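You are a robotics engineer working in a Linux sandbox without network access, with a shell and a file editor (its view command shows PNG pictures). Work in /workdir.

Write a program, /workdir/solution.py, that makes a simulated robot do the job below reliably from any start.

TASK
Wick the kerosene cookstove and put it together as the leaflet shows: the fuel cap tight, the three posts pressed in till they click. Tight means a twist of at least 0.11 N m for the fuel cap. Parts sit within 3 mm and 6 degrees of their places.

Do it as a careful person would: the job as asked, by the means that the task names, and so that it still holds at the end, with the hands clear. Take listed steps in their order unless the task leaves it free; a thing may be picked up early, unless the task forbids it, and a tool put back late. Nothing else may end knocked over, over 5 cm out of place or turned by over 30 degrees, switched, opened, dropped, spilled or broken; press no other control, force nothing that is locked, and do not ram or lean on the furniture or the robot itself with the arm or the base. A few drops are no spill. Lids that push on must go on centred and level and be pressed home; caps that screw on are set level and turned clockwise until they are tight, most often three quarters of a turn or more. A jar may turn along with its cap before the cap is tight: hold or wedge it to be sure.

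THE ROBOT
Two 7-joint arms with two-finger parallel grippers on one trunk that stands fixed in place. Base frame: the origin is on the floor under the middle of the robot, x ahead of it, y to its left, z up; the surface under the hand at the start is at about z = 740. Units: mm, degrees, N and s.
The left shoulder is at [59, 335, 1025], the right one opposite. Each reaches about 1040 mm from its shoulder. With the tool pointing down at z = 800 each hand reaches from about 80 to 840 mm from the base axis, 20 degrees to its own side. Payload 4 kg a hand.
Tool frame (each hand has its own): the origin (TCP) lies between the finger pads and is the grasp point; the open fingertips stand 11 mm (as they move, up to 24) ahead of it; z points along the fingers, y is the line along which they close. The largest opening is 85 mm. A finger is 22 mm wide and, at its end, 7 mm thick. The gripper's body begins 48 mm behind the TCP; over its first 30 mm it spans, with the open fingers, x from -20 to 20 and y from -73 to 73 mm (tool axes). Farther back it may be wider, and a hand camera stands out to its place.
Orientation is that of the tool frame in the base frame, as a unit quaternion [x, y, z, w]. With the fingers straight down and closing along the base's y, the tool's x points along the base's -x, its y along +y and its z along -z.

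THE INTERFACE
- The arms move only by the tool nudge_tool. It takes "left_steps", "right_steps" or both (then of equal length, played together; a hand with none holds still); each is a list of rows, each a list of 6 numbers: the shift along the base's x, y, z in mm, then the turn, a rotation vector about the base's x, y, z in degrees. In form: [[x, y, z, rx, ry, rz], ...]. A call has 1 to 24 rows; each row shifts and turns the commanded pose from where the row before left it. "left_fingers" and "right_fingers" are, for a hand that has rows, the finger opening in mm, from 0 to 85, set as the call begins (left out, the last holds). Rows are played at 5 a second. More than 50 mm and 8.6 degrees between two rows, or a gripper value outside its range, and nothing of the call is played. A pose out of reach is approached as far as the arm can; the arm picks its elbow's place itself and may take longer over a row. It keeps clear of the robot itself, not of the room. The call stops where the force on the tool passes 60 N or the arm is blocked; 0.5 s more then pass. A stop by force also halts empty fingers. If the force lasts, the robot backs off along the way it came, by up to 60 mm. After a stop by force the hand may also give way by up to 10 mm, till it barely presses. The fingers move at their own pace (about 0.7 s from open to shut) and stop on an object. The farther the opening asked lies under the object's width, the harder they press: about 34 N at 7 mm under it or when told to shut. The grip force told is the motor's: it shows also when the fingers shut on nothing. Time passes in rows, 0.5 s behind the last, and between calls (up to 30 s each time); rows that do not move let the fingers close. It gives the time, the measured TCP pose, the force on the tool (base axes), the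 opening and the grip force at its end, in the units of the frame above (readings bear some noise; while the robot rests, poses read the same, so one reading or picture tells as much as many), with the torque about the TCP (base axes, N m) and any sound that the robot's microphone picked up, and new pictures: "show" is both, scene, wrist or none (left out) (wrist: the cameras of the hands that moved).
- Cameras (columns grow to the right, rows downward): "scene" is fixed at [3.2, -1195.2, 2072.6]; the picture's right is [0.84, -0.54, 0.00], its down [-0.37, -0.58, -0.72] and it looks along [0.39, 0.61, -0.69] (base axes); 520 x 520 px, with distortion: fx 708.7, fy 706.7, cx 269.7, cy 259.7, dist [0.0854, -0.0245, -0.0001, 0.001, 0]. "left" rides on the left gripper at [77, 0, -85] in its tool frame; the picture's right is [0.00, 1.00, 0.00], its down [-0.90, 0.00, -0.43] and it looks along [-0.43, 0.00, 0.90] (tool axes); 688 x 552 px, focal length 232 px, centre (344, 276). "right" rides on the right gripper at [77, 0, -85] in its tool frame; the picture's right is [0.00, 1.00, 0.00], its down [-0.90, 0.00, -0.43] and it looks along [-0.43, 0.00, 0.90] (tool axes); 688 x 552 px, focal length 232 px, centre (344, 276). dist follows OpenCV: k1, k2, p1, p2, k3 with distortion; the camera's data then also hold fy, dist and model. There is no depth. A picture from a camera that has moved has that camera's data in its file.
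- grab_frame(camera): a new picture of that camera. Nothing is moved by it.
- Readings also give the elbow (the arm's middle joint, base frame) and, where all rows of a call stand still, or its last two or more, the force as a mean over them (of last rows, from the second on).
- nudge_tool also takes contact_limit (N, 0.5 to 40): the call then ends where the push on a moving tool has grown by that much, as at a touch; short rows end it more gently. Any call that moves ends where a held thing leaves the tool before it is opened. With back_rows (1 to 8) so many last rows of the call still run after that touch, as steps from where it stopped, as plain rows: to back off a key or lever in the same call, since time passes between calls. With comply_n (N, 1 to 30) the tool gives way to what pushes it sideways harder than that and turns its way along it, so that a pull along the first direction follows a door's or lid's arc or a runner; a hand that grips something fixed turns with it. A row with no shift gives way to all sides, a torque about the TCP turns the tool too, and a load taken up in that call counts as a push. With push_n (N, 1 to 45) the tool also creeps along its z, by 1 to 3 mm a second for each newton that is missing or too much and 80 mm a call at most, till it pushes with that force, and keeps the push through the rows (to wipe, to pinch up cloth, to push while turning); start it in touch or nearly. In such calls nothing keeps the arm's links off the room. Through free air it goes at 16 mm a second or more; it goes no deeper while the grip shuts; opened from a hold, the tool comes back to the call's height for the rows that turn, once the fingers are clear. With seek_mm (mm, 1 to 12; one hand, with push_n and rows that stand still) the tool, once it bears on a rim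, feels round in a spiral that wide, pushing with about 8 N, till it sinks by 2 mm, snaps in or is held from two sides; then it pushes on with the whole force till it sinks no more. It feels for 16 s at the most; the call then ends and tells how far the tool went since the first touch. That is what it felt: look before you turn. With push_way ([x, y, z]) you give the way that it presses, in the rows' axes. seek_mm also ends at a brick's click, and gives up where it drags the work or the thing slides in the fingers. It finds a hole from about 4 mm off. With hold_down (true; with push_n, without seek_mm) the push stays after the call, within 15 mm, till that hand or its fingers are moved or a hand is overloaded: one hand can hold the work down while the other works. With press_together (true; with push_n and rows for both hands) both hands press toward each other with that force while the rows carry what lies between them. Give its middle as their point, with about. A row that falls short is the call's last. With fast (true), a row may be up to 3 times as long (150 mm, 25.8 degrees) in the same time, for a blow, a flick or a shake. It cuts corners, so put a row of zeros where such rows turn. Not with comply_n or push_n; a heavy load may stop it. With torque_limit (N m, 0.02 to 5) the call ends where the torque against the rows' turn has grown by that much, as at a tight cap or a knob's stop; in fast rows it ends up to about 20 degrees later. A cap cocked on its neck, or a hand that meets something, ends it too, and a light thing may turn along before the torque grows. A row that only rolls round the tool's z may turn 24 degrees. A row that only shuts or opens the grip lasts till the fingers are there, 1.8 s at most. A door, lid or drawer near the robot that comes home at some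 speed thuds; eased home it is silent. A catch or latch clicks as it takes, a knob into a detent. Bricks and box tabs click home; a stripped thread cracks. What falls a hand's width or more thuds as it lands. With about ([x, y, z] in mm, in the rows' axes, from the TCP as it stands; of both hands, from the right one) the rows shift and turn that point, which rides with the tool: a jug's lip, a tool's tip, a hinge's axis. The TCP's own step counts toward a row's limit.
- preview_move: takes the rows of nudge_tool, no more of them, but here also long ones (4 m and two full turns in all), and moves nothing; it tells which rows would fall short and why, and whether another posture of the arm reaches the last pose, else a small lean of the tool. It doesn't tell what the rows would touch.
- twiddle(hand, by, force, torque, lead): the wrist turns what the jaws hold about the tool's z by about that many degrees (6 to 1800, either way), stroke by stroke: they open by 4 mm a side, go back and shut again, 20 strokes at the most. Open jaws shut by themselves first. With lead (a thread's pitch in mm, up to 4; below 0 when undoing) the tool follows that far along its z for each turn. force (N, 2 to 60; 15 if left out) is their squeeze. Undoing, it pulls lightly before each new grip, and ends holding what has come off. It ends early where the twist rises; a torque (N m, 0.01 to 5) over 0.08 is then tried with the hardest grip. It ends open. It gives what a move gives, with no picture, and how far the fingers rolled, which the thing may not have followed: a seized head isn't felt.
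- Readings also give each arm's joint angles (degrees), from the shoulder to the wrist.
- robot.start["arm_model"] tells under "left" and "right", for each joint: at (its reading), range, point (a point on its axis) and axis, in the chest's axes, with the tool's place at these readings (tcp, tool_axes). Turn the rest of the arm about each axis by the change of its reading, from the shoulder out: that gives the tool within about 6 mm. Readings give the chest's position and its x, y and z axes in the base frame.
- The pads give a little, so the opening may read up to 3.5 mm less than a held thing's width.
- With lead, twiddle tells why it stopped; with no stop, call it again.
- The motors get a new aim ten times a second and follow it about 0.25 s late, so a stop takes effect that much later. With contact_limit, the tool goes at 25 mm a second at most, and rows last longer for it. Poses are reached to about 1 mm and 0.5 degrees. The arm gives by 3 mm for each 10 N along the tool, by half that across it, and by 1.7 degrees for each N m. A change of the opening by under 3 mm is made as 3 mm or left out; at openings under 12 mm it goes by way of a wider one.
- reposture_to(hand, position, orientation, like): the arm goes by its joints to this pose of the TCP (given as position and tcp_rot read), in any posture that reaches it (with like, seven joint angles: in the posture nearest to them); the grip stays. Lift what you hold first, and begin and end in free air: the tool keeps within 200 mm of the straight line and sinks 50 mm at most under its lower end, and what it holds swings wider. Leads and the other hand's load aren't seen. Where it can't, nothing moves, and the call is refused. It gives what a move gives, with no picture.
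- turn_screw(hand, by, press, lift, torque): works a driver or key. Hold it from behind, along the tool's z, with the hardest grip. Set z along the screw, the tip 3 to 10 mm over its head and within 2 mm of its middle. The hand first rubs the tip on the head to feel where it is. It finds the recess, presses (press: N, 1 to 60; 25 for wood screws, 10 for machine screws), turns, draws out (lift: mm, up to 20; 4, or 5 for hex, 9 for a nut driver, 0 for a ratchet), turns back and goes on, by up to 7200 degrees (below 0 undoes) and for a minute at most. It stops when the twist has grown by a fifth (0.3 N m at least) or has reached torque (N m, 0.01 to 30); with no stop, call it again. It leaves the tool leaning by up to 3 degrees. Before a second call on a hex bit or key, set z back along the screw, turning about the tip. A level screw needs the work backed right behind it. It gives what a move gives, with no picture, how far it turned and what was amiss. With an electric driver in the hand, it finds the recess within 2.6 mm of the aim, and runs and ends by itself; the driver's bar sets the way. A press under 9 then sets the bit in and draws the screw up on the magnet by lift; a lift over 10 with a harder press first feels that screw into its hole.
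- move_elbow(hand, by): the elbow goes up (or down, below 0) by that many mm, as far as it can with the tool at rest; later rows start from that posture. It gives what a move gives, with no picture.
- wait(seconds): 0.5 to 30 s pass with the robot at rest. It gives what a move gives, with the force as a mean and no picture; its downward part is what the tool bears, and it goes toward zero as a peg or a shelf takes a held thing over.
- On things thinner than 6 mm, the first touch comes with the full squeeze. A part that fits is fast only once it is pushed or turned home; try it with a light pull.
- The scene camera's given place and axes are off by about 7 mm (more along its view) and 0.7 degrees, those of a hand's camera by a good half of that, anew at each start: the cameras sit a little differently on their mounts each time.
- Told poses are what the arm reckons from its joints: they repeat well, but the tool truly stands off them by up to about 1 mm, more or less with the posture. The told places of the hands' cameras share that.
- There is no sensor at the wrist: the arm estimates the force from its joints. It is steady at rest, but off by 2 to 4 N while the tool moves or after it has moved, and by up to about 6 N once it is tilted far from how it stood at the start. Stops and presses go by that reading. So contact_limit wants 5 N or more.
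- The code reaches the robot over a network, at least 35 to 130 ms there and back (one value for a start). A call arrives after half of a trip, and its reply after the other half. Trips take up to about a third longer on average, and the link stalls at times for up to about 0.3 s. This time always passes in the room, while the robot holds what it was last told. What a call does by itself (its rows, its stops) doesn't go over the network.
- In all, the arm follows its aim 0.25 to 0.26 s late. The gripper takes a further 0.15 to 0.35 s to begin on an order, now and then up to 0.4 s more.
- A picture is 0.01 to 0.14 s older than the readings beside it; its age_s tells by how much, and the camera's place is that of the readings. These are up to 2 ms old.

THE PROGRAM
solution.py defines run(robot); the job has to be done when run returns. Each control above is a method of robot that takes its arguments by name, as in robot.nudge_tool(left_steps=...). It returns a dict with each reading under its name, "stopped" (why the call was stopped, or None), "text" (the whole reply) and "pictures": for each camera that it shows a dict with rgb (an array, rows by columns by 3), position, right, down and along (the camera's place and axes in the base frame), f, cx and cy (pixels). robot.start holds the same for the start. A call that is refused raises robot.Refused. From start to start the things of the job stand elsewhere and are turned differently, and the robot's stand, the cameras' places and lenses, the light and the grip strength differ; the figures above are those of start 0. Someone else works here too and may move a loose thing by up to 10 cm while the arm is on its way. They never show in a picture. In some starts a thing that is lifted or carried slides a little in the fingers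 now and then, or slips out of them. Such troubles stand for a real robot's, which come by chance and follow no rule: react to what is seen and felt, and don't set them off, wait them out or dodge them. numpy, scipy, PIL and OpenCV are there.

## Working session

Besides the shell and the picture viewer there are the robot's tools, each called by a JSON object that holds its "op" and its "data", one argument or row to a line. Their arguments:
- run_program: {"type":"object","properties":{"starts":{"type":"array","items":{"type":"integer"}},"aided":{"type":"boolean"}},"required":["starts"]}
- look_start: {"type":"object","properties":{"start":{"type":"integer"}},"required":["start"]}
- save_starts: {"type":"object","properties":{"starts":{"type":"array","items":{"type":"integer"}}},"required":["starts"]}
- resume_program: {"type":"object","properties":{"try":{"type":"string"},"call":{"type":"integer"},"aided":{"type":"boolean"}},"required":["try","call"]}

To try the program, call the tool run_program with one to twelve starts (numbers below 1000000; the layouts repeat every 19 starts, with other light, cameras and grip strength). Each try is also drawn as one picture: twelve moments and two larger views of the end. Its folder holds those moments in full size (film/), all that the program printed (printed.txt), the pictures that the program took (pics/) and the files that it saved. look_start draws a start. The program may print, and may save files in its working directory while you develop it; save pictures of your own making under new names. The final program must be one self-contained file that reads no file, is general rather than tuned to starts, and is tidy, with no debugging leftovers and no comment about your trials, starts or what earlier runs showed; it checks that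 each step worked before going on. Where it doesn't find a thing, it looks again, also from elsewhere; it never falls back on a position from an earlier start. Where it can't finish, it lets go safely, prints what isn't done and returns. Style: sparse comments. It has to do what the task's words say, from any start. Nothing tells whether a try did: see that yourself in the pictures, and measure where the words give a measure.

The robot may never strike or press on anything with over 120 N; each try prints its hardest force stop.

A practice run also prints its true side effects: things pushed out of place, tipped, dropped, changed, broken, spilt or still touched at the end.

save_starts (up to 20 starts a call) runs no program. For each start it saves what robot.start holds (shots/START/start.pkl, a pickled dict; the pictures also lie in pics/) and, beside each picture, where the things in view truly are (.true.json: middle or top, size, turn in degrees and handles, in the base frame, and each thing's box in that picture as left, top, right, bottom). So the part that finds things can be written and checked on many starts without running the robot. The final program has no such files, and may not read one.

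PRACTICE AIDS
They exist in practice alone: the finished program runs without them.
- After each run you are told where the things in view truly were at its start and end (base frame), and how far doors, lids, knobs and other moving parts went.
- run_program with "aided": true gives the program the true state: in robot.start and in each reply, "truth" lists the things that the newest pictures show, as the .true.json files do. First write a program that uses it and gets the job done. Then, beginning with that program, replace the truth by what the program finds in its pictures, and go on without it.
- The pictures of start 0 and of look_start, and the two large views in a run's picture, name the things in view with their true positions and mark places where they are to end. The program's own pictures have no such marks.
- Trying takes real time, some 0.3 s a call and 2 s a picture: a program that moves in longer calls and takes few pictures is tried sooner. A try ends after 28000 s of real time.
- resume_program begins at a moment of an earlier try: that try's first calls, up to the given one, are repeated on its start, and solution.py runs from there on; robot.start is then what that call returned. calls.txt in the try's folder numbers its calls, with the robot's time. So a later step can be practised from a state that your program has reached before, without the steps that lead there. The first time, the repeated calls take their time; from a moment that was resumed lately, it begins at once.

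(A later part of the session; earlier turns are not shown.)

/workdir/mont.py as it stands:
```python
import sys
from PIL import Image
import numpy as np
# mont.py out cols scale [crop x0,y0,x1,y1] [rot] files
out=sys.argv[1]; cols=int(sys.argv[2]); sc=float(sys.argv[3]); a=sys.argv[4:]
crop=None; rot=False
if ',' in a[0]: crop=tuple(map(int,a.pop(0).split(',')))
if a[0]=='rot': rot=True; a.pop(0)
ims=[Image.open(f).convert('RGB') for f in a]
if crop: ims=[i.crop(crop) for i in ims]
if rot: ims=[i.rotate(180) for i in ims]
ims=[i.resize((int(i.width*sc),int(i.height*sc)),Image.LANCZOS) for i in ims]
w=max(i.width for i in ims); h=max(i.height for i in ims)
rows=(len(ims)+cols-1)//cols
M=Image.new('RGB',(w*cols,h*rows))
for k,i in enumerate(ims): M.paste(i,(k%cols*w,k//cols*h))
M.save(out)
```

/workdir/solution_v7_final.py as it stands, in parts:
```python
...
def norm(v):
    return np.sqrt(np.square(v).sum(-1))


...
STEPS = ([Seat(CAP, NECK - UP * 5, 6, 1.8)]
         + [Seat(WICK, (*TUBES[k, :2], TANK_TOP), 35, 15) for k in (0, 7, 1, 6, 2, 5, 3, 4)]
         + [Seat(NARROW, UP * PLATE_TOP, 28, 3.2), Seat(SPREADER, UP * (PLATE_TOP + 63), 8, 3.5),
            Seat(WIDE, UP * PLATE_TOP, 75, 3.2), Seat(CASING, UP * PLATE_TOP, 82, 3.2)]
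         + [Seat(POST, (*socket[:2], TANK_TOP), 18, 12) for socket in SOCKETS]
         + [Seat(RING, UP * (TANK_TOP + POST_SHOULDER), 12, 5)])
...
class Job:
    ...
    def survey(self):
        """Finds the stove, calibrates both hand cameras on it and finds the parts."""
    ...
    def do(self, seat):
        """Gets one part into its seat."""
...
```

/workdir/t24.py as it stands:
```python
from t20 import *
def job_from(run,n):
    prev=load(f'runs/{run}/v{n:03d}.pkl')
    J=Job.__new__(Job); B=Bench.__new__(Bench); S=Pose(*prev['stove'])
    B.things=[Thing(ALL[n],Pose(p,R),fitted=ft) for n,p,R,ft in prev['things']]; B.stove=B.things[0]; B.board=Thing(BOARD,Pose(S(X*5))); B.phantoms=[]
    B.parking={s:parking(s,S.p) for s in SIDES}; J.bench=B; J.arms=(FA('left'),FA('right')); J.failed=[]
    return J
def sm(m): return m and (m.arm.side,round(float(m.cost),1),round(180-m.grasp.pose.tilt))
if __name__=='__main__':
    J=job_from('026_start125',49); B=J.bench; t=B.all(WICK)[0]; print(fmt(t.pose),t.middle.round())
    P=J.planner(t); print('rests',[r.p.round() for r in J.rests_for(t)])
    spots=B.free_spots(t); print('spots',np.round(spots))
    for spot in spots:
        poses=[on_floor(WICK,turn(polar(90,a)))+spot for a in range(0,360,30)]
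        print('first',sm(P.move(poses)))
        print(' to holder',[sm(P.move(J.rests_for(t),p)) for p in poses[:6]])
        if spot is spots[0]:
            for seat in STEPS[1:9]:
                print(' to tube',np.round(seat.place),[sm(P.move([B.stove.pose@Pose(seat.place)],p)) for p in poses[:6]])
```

View /workdir/v/a.png

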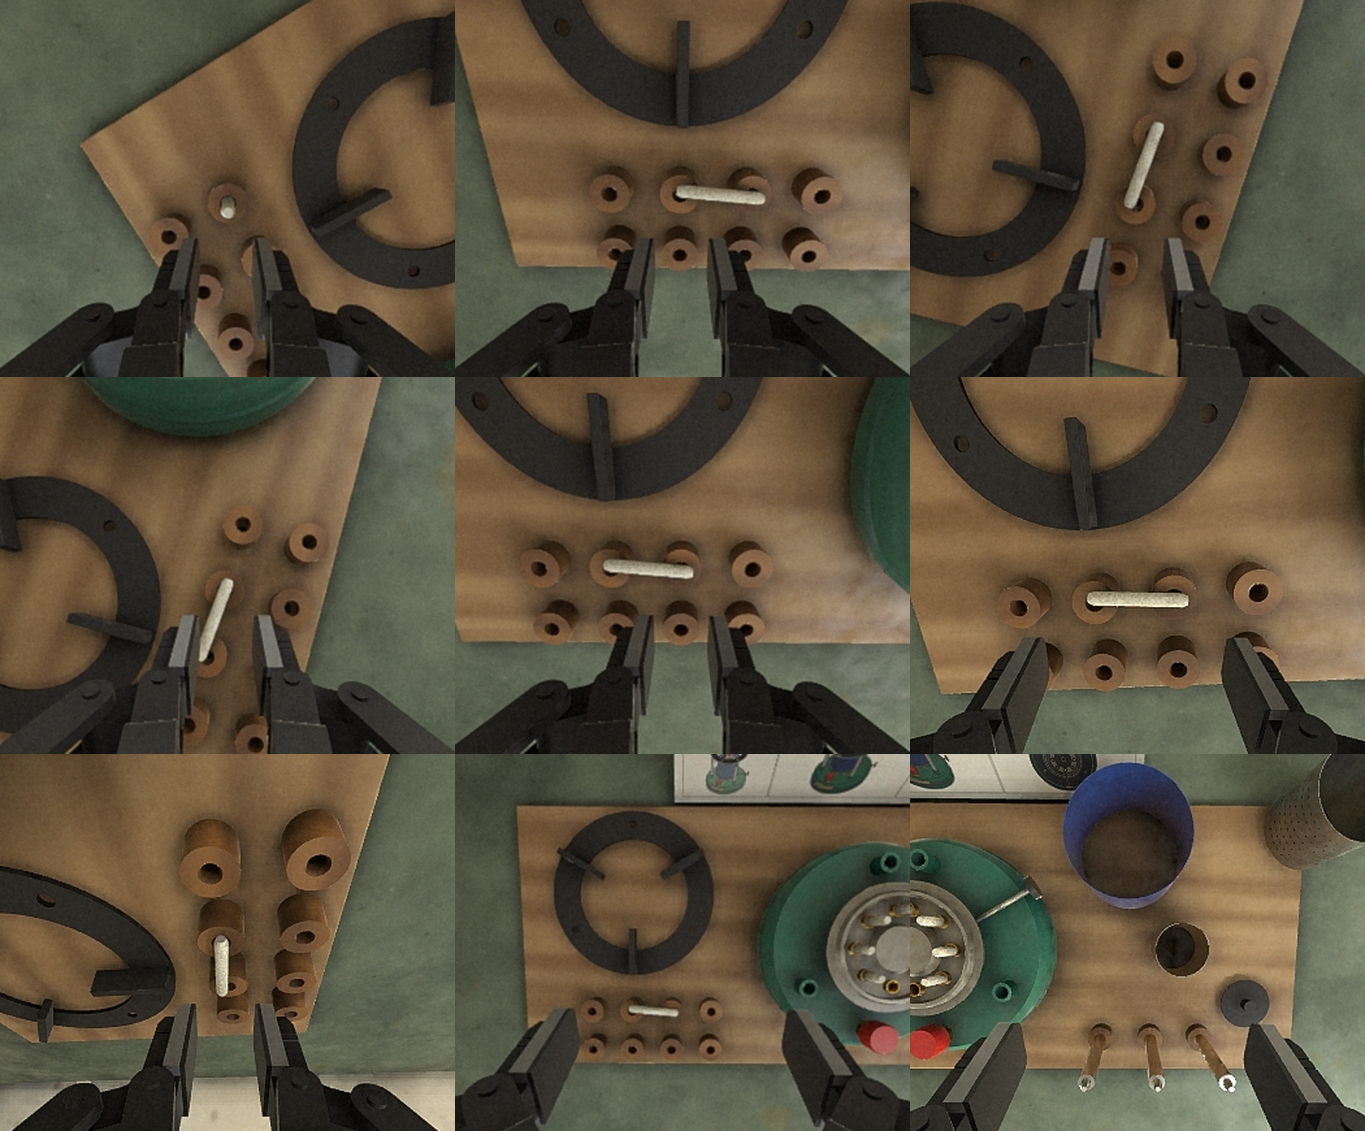

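```bash
cd /workdir && cat x_wdrop3.py; echo ------; cat x_wdrop2.py | head -50; echo -----; cat dr.py; cat build.sh; ls runs | tr '\n' ' '; df -h . | tail -1; nproc
```

```text
_LEFT = [None]; _RNG = []; _DROPS = [0]
_carry, _play = Job.carry, Arm.play
def _dropcarry(self, arm, pose, seat):
    if not _RNG: _RNG.append(np.random.default_rng(int(abs(arm.pose.p.sum()) * 10)))
    if _DROPS[0]:
        _DROPS[0] -= 1; print('drop')
        holders = self.bench.all(HOLDERS[WICK]); h = holders[_RNG[0].integers(len(holders))]
        s = _RNG[0].uniform(0.3, 0.75); tool = (pose + UP * 100) @ arm.load.grasp.pose
        goal = tool + (h.pose.p - pose.p) * (1, 1, 0) * s
        self.travel(arm, goal); d = unit((pose.p - h.pose.p) * (1, 1, 0)) * _RNG[0].uniform(0, 25)
        dev('DROP', 'wick', (arm.pose(arm.load.pose.p) - self.bench.stove.pose.p).round())
        arm.play([(*d, 0, 0, 0)] * 3, arm.load.grasp.width + 10); arm.play([np.zeros(6)], 0)
    return _carry(self, arm, pose, seat)
Job.carry = _dropcarry
_do = Job.do
def run(robot):
    job = Job(robot); job.survey()
    for k, seat in enumerate(STEPS[1:9]):
        _DROPS[0] = 4 if k == 7 else 0
        for again in range(3):
            try: job.do(seat); break
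            except Hopeless as e:
                print('HOPELESS', k, e)
                if 'found' in str(e) or job.bench.missing(WICK) and len(job.bench.phantoms) > 5: break
    job.let_go(); job.park(*job.arms)
------


_LEFT = [None]; _RNG = []; _ARMED = [False]
_pick, _play = Job.pick, Arm.play
def _droppick(self, thing, move):
    _pick(self, thing, move)
    if not _RNG: _RNG.append(np.random.default_rng(int(abs(move.arm.pose.p.sum()) * 10)))
    _LEFT[0] = int(_RNG[0].integers(5, 13)) if _ARMED[0] else None; _ARMED[0] = False
def _dropplay(self, rows, fingers=None, **options):
    if self.load and _LEFT[0] is not None:
        if len(rows) > _LEFT[0] or options:
            k = 0 if options else _LEFT[0]; _LEFT[0] = None
            if k: _play(self, rows[:k], fingers)
            dev('DROP', self.load.shape.name, (self.pose(self.load.pose.p) - _JOB[0].bench.stove.pose.p).round())
            _play(self, rows[k:k + 3] if not options else [np.zeros(6)], self.load.grasp.width + 10)
            return _play(self, [np.zeros(6)], 0)
        _LEFT[0] -= len(rows)
    return _play(self, rows, fingers, **options)
Job.pick, Arm.play = _droppick, _dropplay
def run(robot):
    job = Job(robot); job.survey()
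    for k, seat in enumerate(STEPS[1:9]):
        _ARMED[0] = k in (1, 3, 5, 6, 7)
        try: job.do(seat); print('done', k)
        except Hopeless as e: print('HOPELESS', k, e); break
    job.let_go(); job.park(*job.arms)
-----
import re,sys,glob,pickle,numpy as np
# dr.py runglob : each drop, where the thing lay after, and what followed
for run in sorted(glob.glob('runs/'+sys.argv[1])):
    L=[l.strip() for l in open(run+'/log.txt') if l.startswith(('## ','view'))]; v=0; print(run[5:])
    for i,l in enumerate(L):
        if l.startswith('view'): v=int(l.split()[1])
        if l.startswith('## DROP'):
            name,at=re.match(r'## DROP (.*?) (\[.*)',l).groups(); lay=[]
            for k in range(v+1,v+5):
                try: d=pickle.load(open(f'{run}/v{k:03d}.pkl','rb'))
                except: break
                S=d['stove'][0]
                lay=[f"{(np.array(t['centre'])-S).round().astype(int).tolist()}/{t['tilt']}" for t in d['truth'] if t['name'].endswith(name) and not (name=='wick' and t['tilt']<4 and abs(t['centre'][2]-811)>29.5 and (t['centre'][2]>830 or abs((t['centre'][0]-S[0]+104)**2-576)<100)) and not (name=='stove post' and t['tilt']<2 and (abs(t['centre'][2]-881)<2))] or lay
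            nxt=[]
            for m in L[i+1:]:
                if m.startswith('## DROP') or len(nxt)>5: break
                w=m.split()
                if w[1]=='search': nxt.append('s'+(re.search(r'\[([\d.]*)',m)[1]))
                elif w[1]=='plan': nxt.append('P:'+w[2][:3]+('-' if 'None' in m else ''))
                elif w[1] in('detour','seated','perch'): nxt.append(w[1][:3])
            print('  ',v,name.replace(' flame sleeve','')[:14],re.sub(r'[ .]+',' ',at),'->',*lay,'|',*nxt)
#!/bin/bash
# build.sh [extra dev files]; no args = final (dev(...) lines stripped)
cd /workdir
if [ $# -eq 0 ]; then cat src/[a-y]_*.py | sed '/^\s*dev(/d' > solution.py; else (cat src/[a-y]_*.py | sed 's/^    except Exception as reason:/    except (Trouble, Hopeless) as reason:/'; cat src/z_dev.py $(for f in "$@"; do [ -f $f ] && echo $f; done)) > solution.py; fi
python -c "import ast;ast.parse(open('solution.py').read())" && wc -l solution.py
002_start1 003_start0 004_start9 005_start9 006_start9 007_start9 008_start18 008_start5 009_start19 009_start20 009_start21 009_start22 009_start23 009_start26 009_start27 009_start31 009_start32 009_start33 009_start34 009_start36 010_start9 011_start9 012_start9 013_start9 014_start18 014_start28 014_start41 014_start5 015_start20 015_start22 015_start31 015_start32 015_start34 015_start37 016_start21 016_start22 016_start25 016_start31 016_start42 016_start45 017_start46 017_start48 017_start49 017_start52 018_start46 019_start60 019_start64 019_start70 020_start57 020_start59 020_start61 020_start66 020_start68 020_start73 021_start76 021_start77 021_start78 021_start79 021_start80 021_start81 021_start82 021_start83 021_start84 021_start85 021_start86 021_start87 023_start1 023_start103 023_start111 023_start119 023_start18 023_start8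 023_start81 024_start103 024_start111 024_start81 025_start103 025_start111 025_start119 025_start81 026_start111 026_start120 026_start121 026_start122 026_start123 026_start124 026_start125 026_start81 026_start82 027_start0 027_start10 027_start4 027_start9 028_start0 028_start10 028_start14 028_start4 028_start9 029_start200 029_start201 029_start202 029_start203 029_start204 029_start205 030_start0 030_start10 030_start14 030_start9 031_start15 031_start17 031_start2 031_start5 031_start7 031_start8 032_start15 032_start17 032_start2 032_start5 032_start7 032_start8 033_start3 033_start4 033_start6 034_start206 034_start207 034_start208 034_start209 034_start210 034_start211 034_start212 035_start213 035_start214 035_start215 035_start216 035_start217 035_start218 /dev/vda        252G   12G   70G  15% /
2
```

```bash
cd /workdir && grep -l "wick slipped" runs/*/printed.txt | tr '\n' ' '; echo; cat t28.py
```

```text
runs/011_start9/printed.txt runs/026_start125/printed.txt runs/028_start0/printed.txt runs/028_start10/printed.txt runs/028_start14/printed.txt runs/028_start4/printed.txt runs/028_start9/printed.txt runs/030_start0/printed.txt runs/030_start10/printed.txt runs/030_start14/printed.txt runs/030_start9/printed.txt runs/034_start208/printed.txt runs/035_start215/printed.txt runs/035_start217/printed.txt 
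from t24 import *
import sys
def trial(run,n,cases):
    J=job_from(run,n); B=J.bench; S=B.stove.pose
    B.things=[t for t in B.things if t.shape is not WICK]
    for k in range(7): B.things.append(Thing(WICK,S@Pose(STEPS[1+k].place),fitted=True))
    target=S@Pose(STEPS[8].place)
    for (x,y,z),yaw in cases:
        if yaw is None: yaw=bearing((x,y))+90
        R=turn(polar(90,yaw+90)); t=Thing(WICK,Pose(S.p+(x,y,z)-R@WICK.middle,R)); B.things.append(t); t0=time.time()
        m=J.standing_up(t,[target]); how='direct'
        if not m: m=J.better_pose(t,target); how='better'
        tool=m and m.pick@m.grasp.pose
        print((x,y,z),round(yaw),how,sm(m),m and (m.grasp.width,m.grasp.opening,round(m.put.tilt),round(180-tool.tilt),(tool.p-t.middle).round().tolist(),J.planner(t).is_hidden(m.pick,back(tool)(M0.p))),round(time.time()-t0,1),'s',flush=True)
        B.things.remove(t)
if __name__=='__main__':
    cases=[((0,72,64),163),((0,72,64),None),((-27,68,64),None),((-85,43,64),None),((-72,64,64),None),((-119,40,4),107),((-24,132,4),76),((-39,120,4),None),((-119,-31,4),None),((-148,-11,4),None),((-31,145,4),40),((-61,124,4),130),((0,118,4),None)]
    for run in sys.argv[1:]: print(run); trial(run,22,cases)
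```

```bash
cd /workdir && cat t24.py | head -40; for r in 011_start9 026_start125; do echo $r; grep -n -B7 -A1 -i "left the tool\|leaves\|slipp\|held thing" runs/$r/log.txt | grep -v '#-' | sed "s/ T \[[^]]*\]//; s/ q \[[^]]*\]//" | cut -c1-220 | head -40; done
```

```text
from t20 import *
def job_from(run,n):
    prev=load(f'runs/{run}/v{n:03d}.pkl')
    J=Job.__new__(Job); B=Bench.__new__(Bench); S=Pose(*prev['stove'])
    B.things=[Thing(ALL[n],Pose(p,R),fitted=ft) for n,p,R,ft in prev['things']]; B.stove=B.things[0]; B.board=Thing(BOARD,Pose(S(X*5))); B.phantoms=[]
    B.parking={s:parking(s,S.p) for s in SIDES}; J.bench=B; J.arms=(FA('left'),FA('right')); J.failed=[]
    return J
def sm(m): return m and (m.arm.side,round(float(m.cost),1),round(180-m.grasp.pose.tilt))
if __name__=='__main__':
    J=job_from('026_start125',49); B=J.bench; t=B.all(WICK)[0]; print(fmt(t.pose),t.middle.round())
    P=J.planner(t); print('rests',[r.p.round() for r in J.rests_for(t)])
    spots=B.free_spots(t); print('spots',np.round(spots))
    for spot in spots:
        poses=[on_floor(WICK,turn(polar(90,a)))+spot for a in range(0,360,30)]
        print('first',sm(P.move(poses)))
        print(' to holder',[sm(P.move(J.rests_for(t),p)) for p in poses[:6]])
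        if spot is spots[0]:
            for seat in STEPS[1:9]:
                print(' to tube',np.round(seat.place),[sm(P.move([B.stove.pose@Pose(seat.place)],p)) for p in poses[:6]])
011_start9
281-227 nudge l 1  t 324.0 (0.5) [488.4, 284.3, 863.4] F [0.0, -1.3, -0.2] o 23.7 
282-228 nudge l 1  t 324.8 (0.6) [488.2, 284.7, 862.2] F [1.3, -1.1, 1.5] o 23.7 
283-229 nudge l 12 {'contact_limit': 7.0} t 327.8 (2.1) [493.8, 294.5, 819.0] F [-0.4, 0.1, 2.1] o 23.7 
284-230 nudge l 1  t 328.5 (0.6) [493.9, 294.3, 820.2] F [-0.6, 0.4, 1.5] o 23.7 
285-231 nudge l 1  t 329.3 (0.6) [493.7, 294.5, 819.2] F [-1.0, 0.0, 1.7] o 23.7 
286-232 nudge l 1  t 330.1 (0.6) [495.0, 294.7, 819.6] F [1.0, 0.3, 0.2] o 23.7 
287-233 nudge l 1 {'left_fingers': 0.0} t 331.5 (2.4) [494.2, 294.9, 819.7] F [1.5, 0.2, 0.0] o 7.6 
288:234 nudge l 5  t 332.7 (2.7) [494.0, 294.7, 928.5] F [-0.3, 0.1, -1.2] o 0.0 ['stopped in row 4 (left hand): the held thing left the tool; the commanded pose is now the measured one']
289-## plan wick ('left', 0.3, 15)
026_start125
505-242 nudge l 1  t 404.7 (1.0) [590.9, 197.3, 819.2] F [0.6, 0.2, 0.3] o 23.6 
507-243 nudge l 1 {'left_fingers': 0.0} t 405.9 (2.0) [590.9, 197.3, 819.2] F [0.6, 0.2, 0.3] o 8.0 
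509-244 nudge l 6  t 407.9 (2.9) [590.9, 196.8, 980.9] F [1.3, -0.2, -0.3] o 8.0 
511:245 nudge l 12  t 409.8 (3.6) [617.3, 60.4, 980.3] F [0.8, 1.1, 0.7] o 0.0 ['heard: thud', 'stopped in row 6 (left hand): the held thing left the tool; the commanded pose is now the measured one']
```

```bash
cd /workdir && ls runs/034_start208/pics | grep png | tr '\n' ' ' | cut -c400-; echo; cat runs/034_start208/printed.txt; ls runs/035_start217/pics | grep png | tr '\n' ' ' | cut -c400-; sed -n 300,345p runs/035_start215/calls.txt | tr '\n' ';'
```

```text
ft.png 094_left.png 100_right.png 103_right.png 105_right.png 107_right.png 112_left.png 114_left.png 116_left.png 123_right.png 125_right.png 128_right.png 135_left.png 137_left.png 139_left.png 144_right.png 153_right.png 160_right.png 244_left.png 248_left.png 256_left.png 262_left.png 266_left.png 276_left.png 282_left.png 285_left.png 293_left.png 299_left.png 302_left.png 310_left.png 316_left.png 319_left.png 327_left.png 333_left.png 337_left.png 346_left.png 352_left.png 355_left.png 367_left.png 369_left.png 371_left.png 373_left.png 377_left.png 385_left.png 391_left.png 395_left.png 397_left.png 399_left.png 401_left.png 406_left.png 408_left.png 410_left.png 412_left.png 415_left.png 417_left.png 419_left.png 421_left.png 426_right.png 428_right.png 430_right.png 432_right.png 437_left.png 439_left.png 441_left.png 445_left.png 447_left.png 449_left.png 451_left.png 455_left.png 457_left.png 459_left.png 461_left.png 466_right.png 469_right.png 471_right.png 473_right.png 479_left.png 481_left.png 483_left.png 487_left.png 489_left.png 491_left.png 493_left.png 496_left.png 499_left.png 501_left.png 503_left.png 509_right.png 511_right.png 513_right.png 515_right.png 522_left.png 524_left.png 526_left.png 532_right.png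 534_right.png 536_right.png 541_left.png 543_left.png 546_left.png 

the wide flame sleeve slipped out of the hand; trying again
the wick slipped out of the hand; trying again
the wick is out of reach; trying again
the wick is out of reach; trying again
the wick is out of reach; trying again
the wick is out of reach; trying again
Stopped: the wick is not to be found. Not done: wick, narrow flame sleeve, flame spreader, wide flame sleeve, burner casing, stove post, stove post, stove post, pot ring.
.png 195_left.png 202_left.png 206_left.png 216_left.png 219_left.png 221_left.png 223_left.png 226_left.png 235_left.png 244_left.png 248_left.png 258_left.png 266_left.png 269_left.png 277_left.png 283_left.png 287_left.png 294_left.png 301_left.png 304_left.png 311_left.png 318_left.png 321_left.png 330_left.png 339_left.png 343_right.png 351_right.png 357_right.png 360_right.png 370_right.png 377_right.png 380_right.png 388_right.png 396_right.png 400_right.png 410_right.png 412_right.png 414_right.png 416_right.png 419_right.png 431_right.png 434_right.png 436_right.png 438_right.png 441_right.png 450_right.png 459_right.png 465_left.png 472_left.png 488_left.png 497_left.png 526_right.png 534_right.png 551_left.png 558_left.png 564_left.png 
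300 482.8 s nudge_tool;301 483.7 s nudge_tool;302 483.8 s grab_frame;303 486.1 s nudge_tool;304 491.1 s nudge_tool;305 492.2 s nudge_tool;306 493.4 s nudge_tool;307 494.4 s nudge_tool;308 494.4 s grab_frame;309 497.9 s nudge_tool;310 499.0 s nudge_tool;311 499.1 s grab_frame;312 499.9 s nudge_tool;313 502.8 s nudge_tool;314 503.6 s nudge_tool;315 504.3 s nudge_tool;316 505.5 s nudge_tool;317 507.8 s nudge_tool;318 509.3 s nudge_tool;319 511.1 s nudge_tool;320 511.9 s nudge_tool;321 511.9 s grab_frame;322 513.8 s nudge_tool;323 513.9 s grab_frame;324 515.8 s nudge_tool;325 515.9 s grab_frame;326 517.8 s nudge_tool;327 517.9 s grab_frame;328 520.2 s nudge_tool;329 522.1 s nudge_tool;330 522.1 s grab_frame;331 522.9 s nudge_tool;332 525.9 s nudge_tool;333 526.7 s nudge_tool;334 527.4 s nudge_tool;335 528.6 s nudge_tool;336 529.8 s nudge_tool;337 530.9 s nudge_tool;338 531.9 s nudge_tool;339 533.2 s nudge_tool;340 535.1 s nudge_tool;341 535.8 s nudge_tool;342 535.9 s grab_frame;343 537.0 s nudge_tool;344 537.1 s grab_frame;345 538.4 s nudge_tool;
```

```bash
cd /workdir && P=runs/034_start208/pics && Q=runs/035_start217/pics && python3 mont.py v/a.png 3 1.3 170,110,520,400 $P/367_left.png $P/371_left.png $P/395_left.png $Q/206_left.png $Q/216_left.png $Q/226_left.png
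```

```text
(no output)
```

View /workdir/v/a.png

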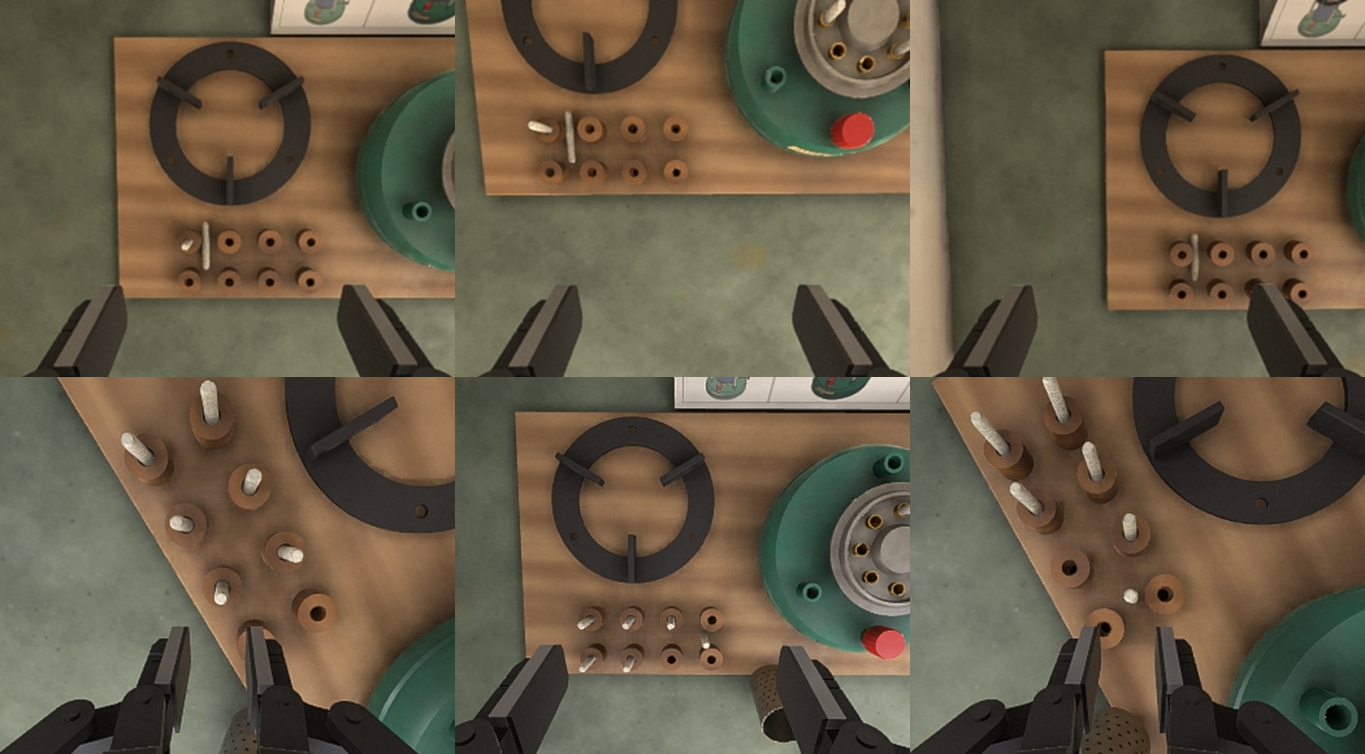

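```bash
cd /workdir && cat > t36.py <<'EOF'
import numpy as np
rng=np.random.default_rng(0)
H=np.array([(x,y) for x in (-24,24) for y in (-72,-24,24,72)],float)
def segd(c,u):
    d=H-c; t=np.clip(d@u,-25,25); return np.linalg.norm(d-t[:,None]*u,axis=1).min()
P=[]
while len(P)<1500:
    c=rng.uniform((-40,-88),(40,88)); a=rng.uniform(0,np.pi); u=np.array([np.cos(a),np.sin(a)])
    if segd(c,u)>18: P.append((c,u))
def clear(c,u,g0,g1,thick=13.5):
    # tool x along u; fingers sweep y from g0 to g1
    v=np.array([-u[1],u[0]]); q=np.c_[(H-c)@u,(H-c)@v]; q=np.abs(q); best=99
    for hx,t in ((11,7.5),(7.5,thick)):
        dx=np.maximum(q[:,0]-hx,0); dy=np.maximum(np.maximum(g0-q[:,1],q[:,1]-g1-t),0)
        best=min(best,np.hypot(dx,dy).min()-14)
    return best
def best(c,u,S,D,O,PS=(0,),slack=2):
    v=np.array([-u[1],u[0]]); b=-99
    for ps in PS:
      r=np.radians(ps); uu=np.cos(r)*u+np.sin(r)*v
      for s in S:
        span=min(22,40-abs(s)); 
        for d in D:
            for o in O:
                if o/2-4/np.cos(r)-abs(d)-abs(np.tan(r))*11<slack: continue
                b=max(b,clear(c+s*u+d*v,uu,4,o/2))
    return b
def ends(c,u,O=(64,70),A=(0,7,-7)):
    v=np.array([-u[1],u[0]]); return max(clear(c+a*v,v,28.5,o/2) for a in A for o in O)
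sets={'now':lambda c,u:max(best(c,u,(0,14,-14,27,-27),(0,),(17,)),best(c,u,(30,-30),(0,),(14,))),
 'fine14':lambda c,u:best(c,u,np.arange(-36,37,3),(0,),(14,)),
 'fine12':lambda c,u:best(c,u,np.arange(-36,37,3),(0,),(12,)),
 'fine12/33':lambda c,u:best(c,u,np.arange(-33,34,3),(0,),(12,)),
 'fine13/6':lambda c,u:best(c,u,np.arange(-36,37,6),(0,),(13,)),
 'fine13/4':lambda c,u:best(c,u,np.arange(-36,37,4),(0,),(13,)),
 'yaw':lambda c,u:best(c,u,np.arange(-36,37,3),(0,),(12,16,20),(0,10,-10,19,-19))}
E=np.array([ends(*p) for p in P]); E2=np.array([ends(*p,O=(63,),A=np.arange(-10,11,2)) for p in P])
inner=np.array([abs(c[0])<24 and abs(c[1])<72 for c,u in P]); print('inner',inner.mean())
for k,f in sets.items():
    B=np.array([f(*p) for p in P])
    print(k,*[f'| >{t}: {np.mean(B[inner]>t):.2f} +ends {np.mean(np.maximum(B,E)[inner]>t):.2f} +fine ends {np.mean(np.maximum(B,E2)[inner]>t):.2f}' for t in (0.7,1.5)])
EOF
python3 t36.py
```

```text
inner 0.5813333333333334
now | >0.7: 0.13 +ends 0.13 +fine ends 0.13 | >1.5: 0.10 +ends 0.10 +fine ends 0.10
fine14 | >0.7: 0.36 +ends 0.36 +fine ends 0.36 | >1.5: 0.27 +ends 0.27 +fine ends 0.27
fine12 | >0.7: 0.45 +ends 0.45 +fine ends 0.45 | >1.5: 0.31 +ends 0.31 +fine ends 0.31
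fine12/33 | >0.7: 0.37 +ends 0.37 +fine ends 0.38 | >1.5: 0.23 +ends 0.23 +fine ends 0.23
fine13/6 | >0.7: 0.35 +ends 0.35 +fine ends 0.35 | >1.5: 0.27 +ends 0.27 +fine ends 0.28
fine13/4 | >0.7: 0.37 +ends 0.37 +fine ends 0.38 | >1.5: 0.28 +ends 0.28 +fine ends 0.28
yaw | >0.7: 0.48 +ends 0.48 +fine ends 0.48 | >1.5: 0.32 +ends 0.32 +fine ends 0.33
```

```bash
cd /workdir && cat > t37.py <<'EOF'
import numpy as np
rng=np.random.default_rng(0)
H=np.array([(x,y) for x in (-24,24) for y in (-72,-24,24,72)],float)
def segd(c,u):
    d=H-c; t=np.clip(d@u,-25,25); return np.linalg.norm(d-t[:,None]*u,axis=1).min()
P=[]
while len(P)<700:
    c=rng.uniform((-24,-72),(24,72)); a=rng.uniform(0,np.pi); u=np.array([np.cos(a),np.sin(a)])
    if segd(c,u)>18: P.append((c,u))
def table(c,u,S,D,O,PS,pad,thick):
    s,d,o,ps=[a.ravel() for a in np.meshgrid(S,D,O,np.radians(PS))]
    v=np.array([-u[1],u[0]]); uu=np.cos(ps)[:,None]*u+np.sin(ps)[:,None]*v; vv=uu[:,::-1]*(-1,1)
    p=c+s[:,None]*u+d[:,None]*v; q=H[None]-p[:,None]
    qx=np.abs((q*uu[:,None]).sum(-1)); qy=np.abs((q*vv[:,None]).sum(-1)); cl=np.full(len(s),99.)
    for hx,t in ((11,pad),(7.5,thick)):
        cl=np.minimum(cl,np.hypot(np.maximum(qx-hx,0),np.maximum(qy-o[:,None]/2-t,0)).min(1)-14)
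    w=c+np.linspace(-28,28,29)[:,None]*u; q=w[None]-p[:,None]
    wx=np.abs((q*uu[:,None]).sum(-1)); wy=np.abs((q*vv[:,None]).sum(-1))
    slack=o/2-4-np.where(wx<11,wy,0).max(1)
    return cl,slack
for name,args in {'s only o12':(np.arange(-35,36,2.5),[0],[12],[0]),'s,d':(np.arange(-35,36,2.5),np.arange(-4,4.1,1),[12,15,18],[0]),'s,d o12':(np.arange(-35,36,2.5),np.arange(-4,4.1,1),[12],[0]),'s,d,yaw':(np.arange(-35,36,2.5),np.arange(-4,4.1,1),[12,15,18,21],[0,10,-10,20,-20])}.items():
  for pad,thick in ((7.5,13.5),(7,13.5),(7,9)):
    T=[table(c,u,*args,pad,thick) for c,u in P]
    print(name,pad,thick,*[f'c{a}/s{b}: {np.mean([((cl>a)&(sl>=b)).any() for cl,sl in T]):.2f}' for a,b in ((0.7,2),(0.7,0),(0.7,-1),(1.5,0),(1.5,-1),(0,0),(0,-1))])
EOF
python3 t37.py
```

```text
s only o12 7.5 13.5 c0.7/s2: 0.04 c0.7/s0: 0.42 c0.7/s-1: 0.42 c1.5/s0: 0.26 c1.5/s-1: 0.26 c0/s0: 0.62 c0/s-1: 0.62
s only o12 7 13.5 c0.7/s2: 0.04 c0.7/s0: 0.46 c0.7/s-1: 0.46 c1.5/s0: 0.29 c1.5/s-1: 0.29 c0/s0: 0.64 c0/s-1: 0.64
s only o12 7 9 c0.7/s2: 0.04 c0.7/s0: 0.65 c0.7/s-1: 0.65 c1.5/s0: 0.49 c1.5/s-1: 0.49 c0/s0: 0.78 c0/s-1: 0.78
s,d 7.5 13.5 c0.7/s2: 0.36 c0.7/s0: 0.55 c0.7/s-1: 0.59 c1.5/s0: 0.36 c1.5/s-1: 0.42 c0/s0: 0.73 c0/s-1: 0.77
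s,d 7 13.5 c0.7/s2: 0.39 c0.7/s0: 0.57 c0.7/s-1: 0.61 c1.5/s0: 0.39 c1.5/s-1: 0.45 c0/s0: 0.74 c0/s-1: 0.77
s,d 7 9 c0.7/s2: 0.60 c0.7/s0: 0.81 c0.7/s-1: 0.85 c1.5/s0: 0.69 c1.5/s-1: 0.77 c0/s0: 0.86 c0/s-1: 0.90
s,d o12 7.5 13.5 c0.7/s2: 0.04 c0.7/s0: 0.53 c0.7/s-1: 0.59 c1.5/s0: 0.36 c1.5/s-1: 0.41 c0/s0: 0.72 c0/s-1: 0.76
s,d o12 7 13.5 c0.7/s2: 0.04 c0.7/s0: 0.56 c0.7/s-1: 0.60 c1.5/s0: 0.39 c1.5/s-1: 0.44 c0/s0: 0.73 c0/s-1: 0.77
s,d o12 7 9 c0.7/s2: 0.04 c0.7/s0: 0.78 c0.7/s-1: 0.83 c1.5/s0: 0.65 c1.5/s-1: 0.75 c0/s0: 0.85 c0/s-1: 0.88
s,d,yaw 7.5 13.5 c0.7/s2: 0.51 c0.7/s0: 0.76 c0.7/s-1: 0.82 c1.5/s0: 0.57 c1.5/s-1: 0.64 c0/s0: 0.86 c0/s-1: 0.88
s,d,yaw 7 13.5 c0.7/s2: 0.56 c0.7/s0: 0.80 c0.7/s-1: 0.84 c1.5/s0: 0.61 c1.5/s-1: 0.68 c0/s0: 0.88 c0/s-1: 0.89
s,d,yaw 7 9 c0.7/s2: 0.75 c0.7/s0: 0.89 c0.7/s-1: 0.90 c1.5/s0: 0.81 c1.5/s-1: 0.85 c0/s0: 0.91 c0/s-1: 0.92
```

```bash
cd /workdir && cat > x_stop.py <<'EOF'


def run(robot):
    job = Job(robot); job.survey()
    try:
        for seat in STEPS[:9]: job.do(seat)
    except Hopeless as e: print('HOPELESS', e)
EOF
./build.sh x_stop.py; cat t20.py | head -40
```

```text
1792 solution.py
from off import *
import sys
ALL={s.name:s for s in [STOVE,CASING,RING,WIDE,NARROW,SPREADER,CAP,WICK,POST,*HOLDERS.values()]}
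def job_at(run,shape):
    for f in sorted(glob.glob(run+'/v[0-9]*.pkl')):
        d=load(f)
        if d.get('load') and d['load'][0]==shape.name: break
        prev=d
    J=Job.__new__(Job); B=Bench.__new__(Bench); S=Pose(*prev['stove'])
    B.things=[Thing(ALL[n],Pose(p,R),fitted=ft) for n,p,R,ft in prev['things']]; B.stove=B.things[0]; B.board=Thing(BOARD,Pose(S(X*5))); B.phantoms=[]
    B.parking={s:parking(s,S.p) for s in SIDES}; J.bench=B; J.arms=(FA('left'),FA('right')); J.failed=[]
    return J
R=sorted(glob.glob('runs/01[67]_start*'))
if __name__=='__main__':
  for a in sys.argv[1:]:
    nm,tilt=a.split(':'); sh=globals()[nm]; tilt=float(tilt); rng=np.random.default_rng(1); out=[]; t0=time.time()
    for run in R:
        J=job_at(run,sh); B=J.bench; seat=[s for s in STEPS if s.shape is sh][0]; target=B.stove.pose@Pose(seat.place)
        t=min(B.all(sh),key=lambda t:t.pose.p[0]+norm(t.pose.p-target.p)); home=t.middle
        for k in range(2):
            B.things.remove(t)
            for _ in range(200):
                Rm=turn(polar(tilt,rng.uniform(0,360))); c=home+rng.normal(0,60,3); c[2]=0
                P=Pose(c-(Rm@sh.middle)*(1,1,0),Rm); pts=P(sh.skin); P=P+UP*(B.floor(pts)-pts[:,2]).max()
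                if cKDTree(B.cloud()).query(P(sh.skin))[0].min()>2 and (B.room(P(sh.middle)[None])[0]>8) and norm((P(sh.middle)-B.stove.pose.p)[:2])>115: break
            t=Thing(sh,P); B.things.append(t)
            m=J.planner(t).move([target])
            if m: out.append(f'{m.cost:.0f}')
            else:
                try: th,m=J.detour(t,target); out.append('d' if th is t else 'o')
                except Trouble: out.append(f'X{(t.middle-B.stove.pose.p)[:2].round().astype(int).tolist()}@{bearing(P.axis):.0f}'); B.things.append(t)
    print(a,round(time.time()-t0),'s',' '.join(out),flush=True)
```

{"op": "run_program", "data": {
  "starts": [215,208],
  "aided": true
}}

```text
start 215: the program ran to its end; ended at 480 s after 303 calls; force stops 0; side effects: none; picture: runs/036_start215/film.png
truly, at the start (base frame, mm): cotton wick middle [545.0, 155.0, 781.0], turned -90.0 degrees; cotton wick middle [545.0, 203.0, 781.0], turned -90.0 degrees; cotton wick middle [545.0, 251.0, 781.0], turned -90.0 degrees; cotton wick middle [545.0, 299.0, 781.0], turned -90.0 degrees; cotton wick middle [497.0, 155.0, 781.0], turned -90.0 degrees; cotton wick middle [497.0, 203.0, 781.0], turned -90.0 degrees; cotton wick middle [497.0, 251.0, 781.0], turned -90.0 degrees; cotton wick middle [497.0, 299.0, 781.0], turned -90.0 degrees; narrow flame sleeve middle [625.0, -258.0, 787.0], turned 0.0 degrees; flame spreader middle [557.0, -346.0, 764.0], turned 2.0 degrees; wide flame sleeve middle [766.0, -411.0, 789.0], turned 79.0 degrees; burner casing middle [728.0, -205.0, 799.0], turned -90.0 degrees; pot ring middle [685.0, 250.0, 764.0], turned -90.0 degrees; fuel cap middle [514.0, -457.0, 749.0], turned -7.0 degrees; stove post middle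 [515.0, -170.0, 820.0], turned -90.0 degrees; stove post middle [515.0, -230.0, 820.0], turned -90.0 degrees
truly, at the end (base frame, mm): cotton wick middle [651.0, -35.0, 841.0], turned -75.0 degrees; cotton wick middle [625.0, -45.0, 841.0], turned 36.0 degrees; cotton wick middle [600.0, -35.0, 841.0], turned -30.0 degrees; cotton wick middle [589.0, -10.0, 841.0], turned 151.0 degrees; cotton wick middle [661.0, -10.0, 841.0], turned -152.0 degrees; cotton wick middle [651.0, 15.0, 841.0], turned 163.0 degrees; cotton wick middle [624.0, 26.0, 841.0], turned -60.0 degrees; cotton wick middle [600.0, 16.0, 841.0], turned -120.0 degrees; narrow flame sleeve middle [625.0, -258.0, 787.0], turned 0.0 degrees; flame spreader middle [557.0, -346.0, 764.0], turned 2.0 degrees; wide flame sleeve middle [766.0, -411.0, 789.0], turned 79.0 degrees; burner casing middle [728.0, -205.0, 799.0], turned -90.0 degrees; pot ring middle [685.0, 250.0, 764.0], turned -90.0 degrees; fuel cap middle [535.0, -10.0, 834.0], turned -135.0 degrees; stove post middle [515.0, -170.0, 820.0], turned -90.0 degrees; stove post middle [515.0, -230.0, 820.0], turned -90.0 degrees

start 208: the program ran to its end; ended at 481 s after 304 calls; force stops 0; side effects: none; picture: runs/036_start208/film.png
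truly, at the start (base frame, mm): cotton wick middle [645.0, 255.0, 781.0], turned -90.0 degrees; cotton wick middle [645.0, 303.0, 781.0], turned -90.0 degrees; cotton wick middle [645.0, 351.0, 781.0], turned -90.0 degrees; cotton wick middle [645.0, 399.0, 781.0], turned -90.0 degrees; cotton wick middle [597.0, 255.0, 781.0], turned -90.0 degrees; cotton wick middle [597.0, 303.0, 781.0], turned -90.0 degrees; cotton wick middle [597.0, 351.0, 781.0], turned -90.0 degrees; cotton wick middle [597.0, 399.0, 781.0], turned -90.0 degrees; narrow flame sleeve middle [683.0, -105.0, 787.0], turned 89.0 degrees; flame spreader middle [695.0, -195.0, 764.0], turned -109.0 degrees; wide flame sleeve middle [897.0, -315.0, 788.0], turned 1.0 degrees; burner casing middle [828.0, -105.0, 799.0], turned -90.0 degrees; pot ring middle [785.0, 350.0, 764.0], turned -90.0 degrees; fuel cap middle [878.0, -207.0, 761.0], turned -172.0 degrees; stove post middle [615.0, -70.0, 820.0], turned -90.0 degrees; stove post middle [615.0, -130.0, 820.0], turned -90.0 degrees
truly, at the end (base frame, mm): cotton wick middle [750.0, 65.0, 841.0], turned -16.0 degrees; cotton wick middle [725.0, 54.0, 841.0], turned -16.0 degrees; cotton wick middle [700.0, 65.0, 841.0], turned -164.0 degrees; cotton wick middle [689.0, 90.0, 841.0], turned 137.0 degrees; cotton wick middle [761.0, 90.0, 841.0], turned -150.0 degrees; cotton wick middle [750.0, 116.0, 841.0], turned -92.0 degrees; cotton wick middle [725.0, 126.0, 841.0], turned -179.0 degrees; cotton wick middle [699.0, 116.0, 841.0], turned -163.0 degrees; narrow flame sleeve middle [683.0, -105.0, 787.0], turned 89.0 degrees; flame spreader middle [695.0, -195.0, 764.0], turned -109.0 degrees; wide flame sleeve middle [510.0, 9.0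, 781.0], turned -30.0 degrees; burner casing middle [828.0, -105.0, 799.0], turned -90.0 degrees; pot ring middle [785.0, 350.0, 764.0], turned -90.0 degrees; fuel cap middle [635.0, 90.0, 834.0], turned -52.0 degrees; stove post middle [615.0, -70.0, 820.0], turned -90.0 degrees; stove post middle [615.0, -130.0, 820.0], turned -90.0 degrees
```

```bash
cd /workdir && ./build.sh && cat off.py && cat runs/035_start215/pics/363_left.json | head -c 700; ls runs/036_start215/*.pkl | wc -l
```

```text
1730 solution.py
import os,pickle,glob,time
from PIL import Image,ImageDraw
for _f in sorted(glob.glob('/workdir/src/[a-y]_*.py')): exec(compile(open(_f).read(),_f,'exec'))
def load(f): return pickle.load(open(f,'rb'))
M0=Pose((77,0,-85),np.c_[Y,unit([-.903,0,-.43]),unit([-.43,0,.903])])
class FA:
    def __init__(s,side): s.side=side; s.mount=M0
    def at(s,*a): return False
def oldview(f,arm,told=False):
    p=load(f); st=p['st']; h=arm.side
    arm.pose=Pose(st[h+'_position'],Rotation.from_quat(st[h+'_tcp_rot']).as_matrix()); arm.opening=st[h+'_opening']
    v=View(p,arm)
    if told: v.tool=v.told@M0.inv
    return v
def draw(view,items,box=None,S=3,pad=25,mask=False):
    pts=[]
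    for shape,pose in items:
        seen=view.camera.inv@pose; m=match_edges(view,shape,seen,1.5)
        uv=view.pixels(seen(m.points)); ok=m.weights*np.exp(-.5*(misses(view,m,seen)/.8)**2)
        pts+=list(zip(uv,ok))
    if box is None:
        U=np.array([u for u,_ in pts]) if pts else np.array([[300,250],[400,350]]); box=(*np.floor(U.min(0)-pad).astype(int),*np.ceil(U.max(0)+pad).astype(int))
    if S<0: S=-S/max(box[2]-box[0],box[3]-box[1])
    rgb=(255*(view.rgb/255.)**.75).astype(np.uint8)
    if mask: rgb[view.free<.5,2]=140
    im=Image.fromarray(rgb).crop(box); im=im.resize((int(im.width*S),int(im.height*S)),Image.BICUBIC); d=ImageDraw.Draw(im)
    for u,ok in pts:
        x,y=(u+.5-box[:2])*S; d.ellipse([x-1,y-1,x+1,y+1],fill=(0,255,255) if ok>.4 else (255,0,255))
    return im
def cat(ims,f='v/a.png',cols=1):
    rows=[ims[i:i+cols] for i in range(0,len(ims),cols)]
    M=Image.new('RGB',(max(sum(i.width for i in r) for r in rows),sum(max(i.height for i in r) for r in rows))); y=0
    for r in rows:
        x=0
        for i in r: M.paste(i,(x,y)); x+=i.width
        y+=max(i.height for i in r)
    M.save(f)
def fmt(P): return f'{P.p.round(1)} ax{P.axis.round(3)} yaw{bearing(P.R[:,0]):.1f}'
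def views(run,idx=None,mounts=None):
    """recorded views of a run; each arm's mount is the last recorded one"""
    fs=sorted(glob.glob(f'{run}/v[0-9]*.pkl')); D={int(f[-7:-4]):(f,load(f)) for f in fs}; arms={h:FA(h) for h in SIDES}; out={}
    for n,(f,d) in D.items():
        a=arms[d['side']]; a.mount=Pose(*d['mount'])
        if idx is None or n in idx:
            a.pose=Pose(d['p'],d['R']); a.opening=d['opening']; d['rgb']=np.array(Image.open(f[:-4]+'.png')); v=View(d,a); v.truth=d['truth']; v.n=n; out[n]=v
    return out
RUNS=sorted(glob.glob('/workdir/runs/00[89]_start*'),key=lambda r:int(r.split('start')[1])%19)
def survey(run):
    V=views(run); st=load(run+'/start.pkl'); things={}
    for t in st['truth']+[t for v in V.values() for t in v.truth or []]: things[(t['name'],tuple(np.round(np.array(t['centre'])/8)) if t['name'] in('cotton wick','stove post') else 0)]=t
    T=np.r_[np.array([t['centre'] for t in things.values() if 'wick' in t['name']]).min(0)[:2]+(128,-165),752]
    if not os.path.exists(run+'/cal.pkl'):
        for r in (range(1,6),range(10,15)):
            a=V[r[0]].arm; a.mount=M0; s=calibrate(a,Pose(T)+(2,-2,0),[V[k] for k in r]); print(run[-2:],(s.p-T).round(1)[:2],round(bearing(s.R[:,0]),2),(M0.inv@a.mount).p.round(1),rotvec(M0.R.T@a.mount.R).round(2),np.round([support(STOVE,s,[V[k]])[0] for k in r],2))
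        pickle.dump([(V[k].arm.mount.p,V[k].arm.mount.R) for k in (1,10)],open(run+'/cal.pkl','wb'))
    for k,m in zip((1,10),load(run+'/cal.pkl')): V[k].arm.mount=Pose(*m)
    return V,Pose(T),list(things.values())

NOTE=[]
def dev(*a,**k): NOTE[:]=a
def versus(*a): return ''
{"position": [624.2, 283.8, 1123.7], "right": [-0.0015, -1.0, 0.0008], "down": [-0.9923, 0.0015, 0.1238], "along": [-0.1238, -0.0006, -0.9923], "f": 232.3, "cx": 344.0, "cy": 276.0, "age_s": 0.05}49
```

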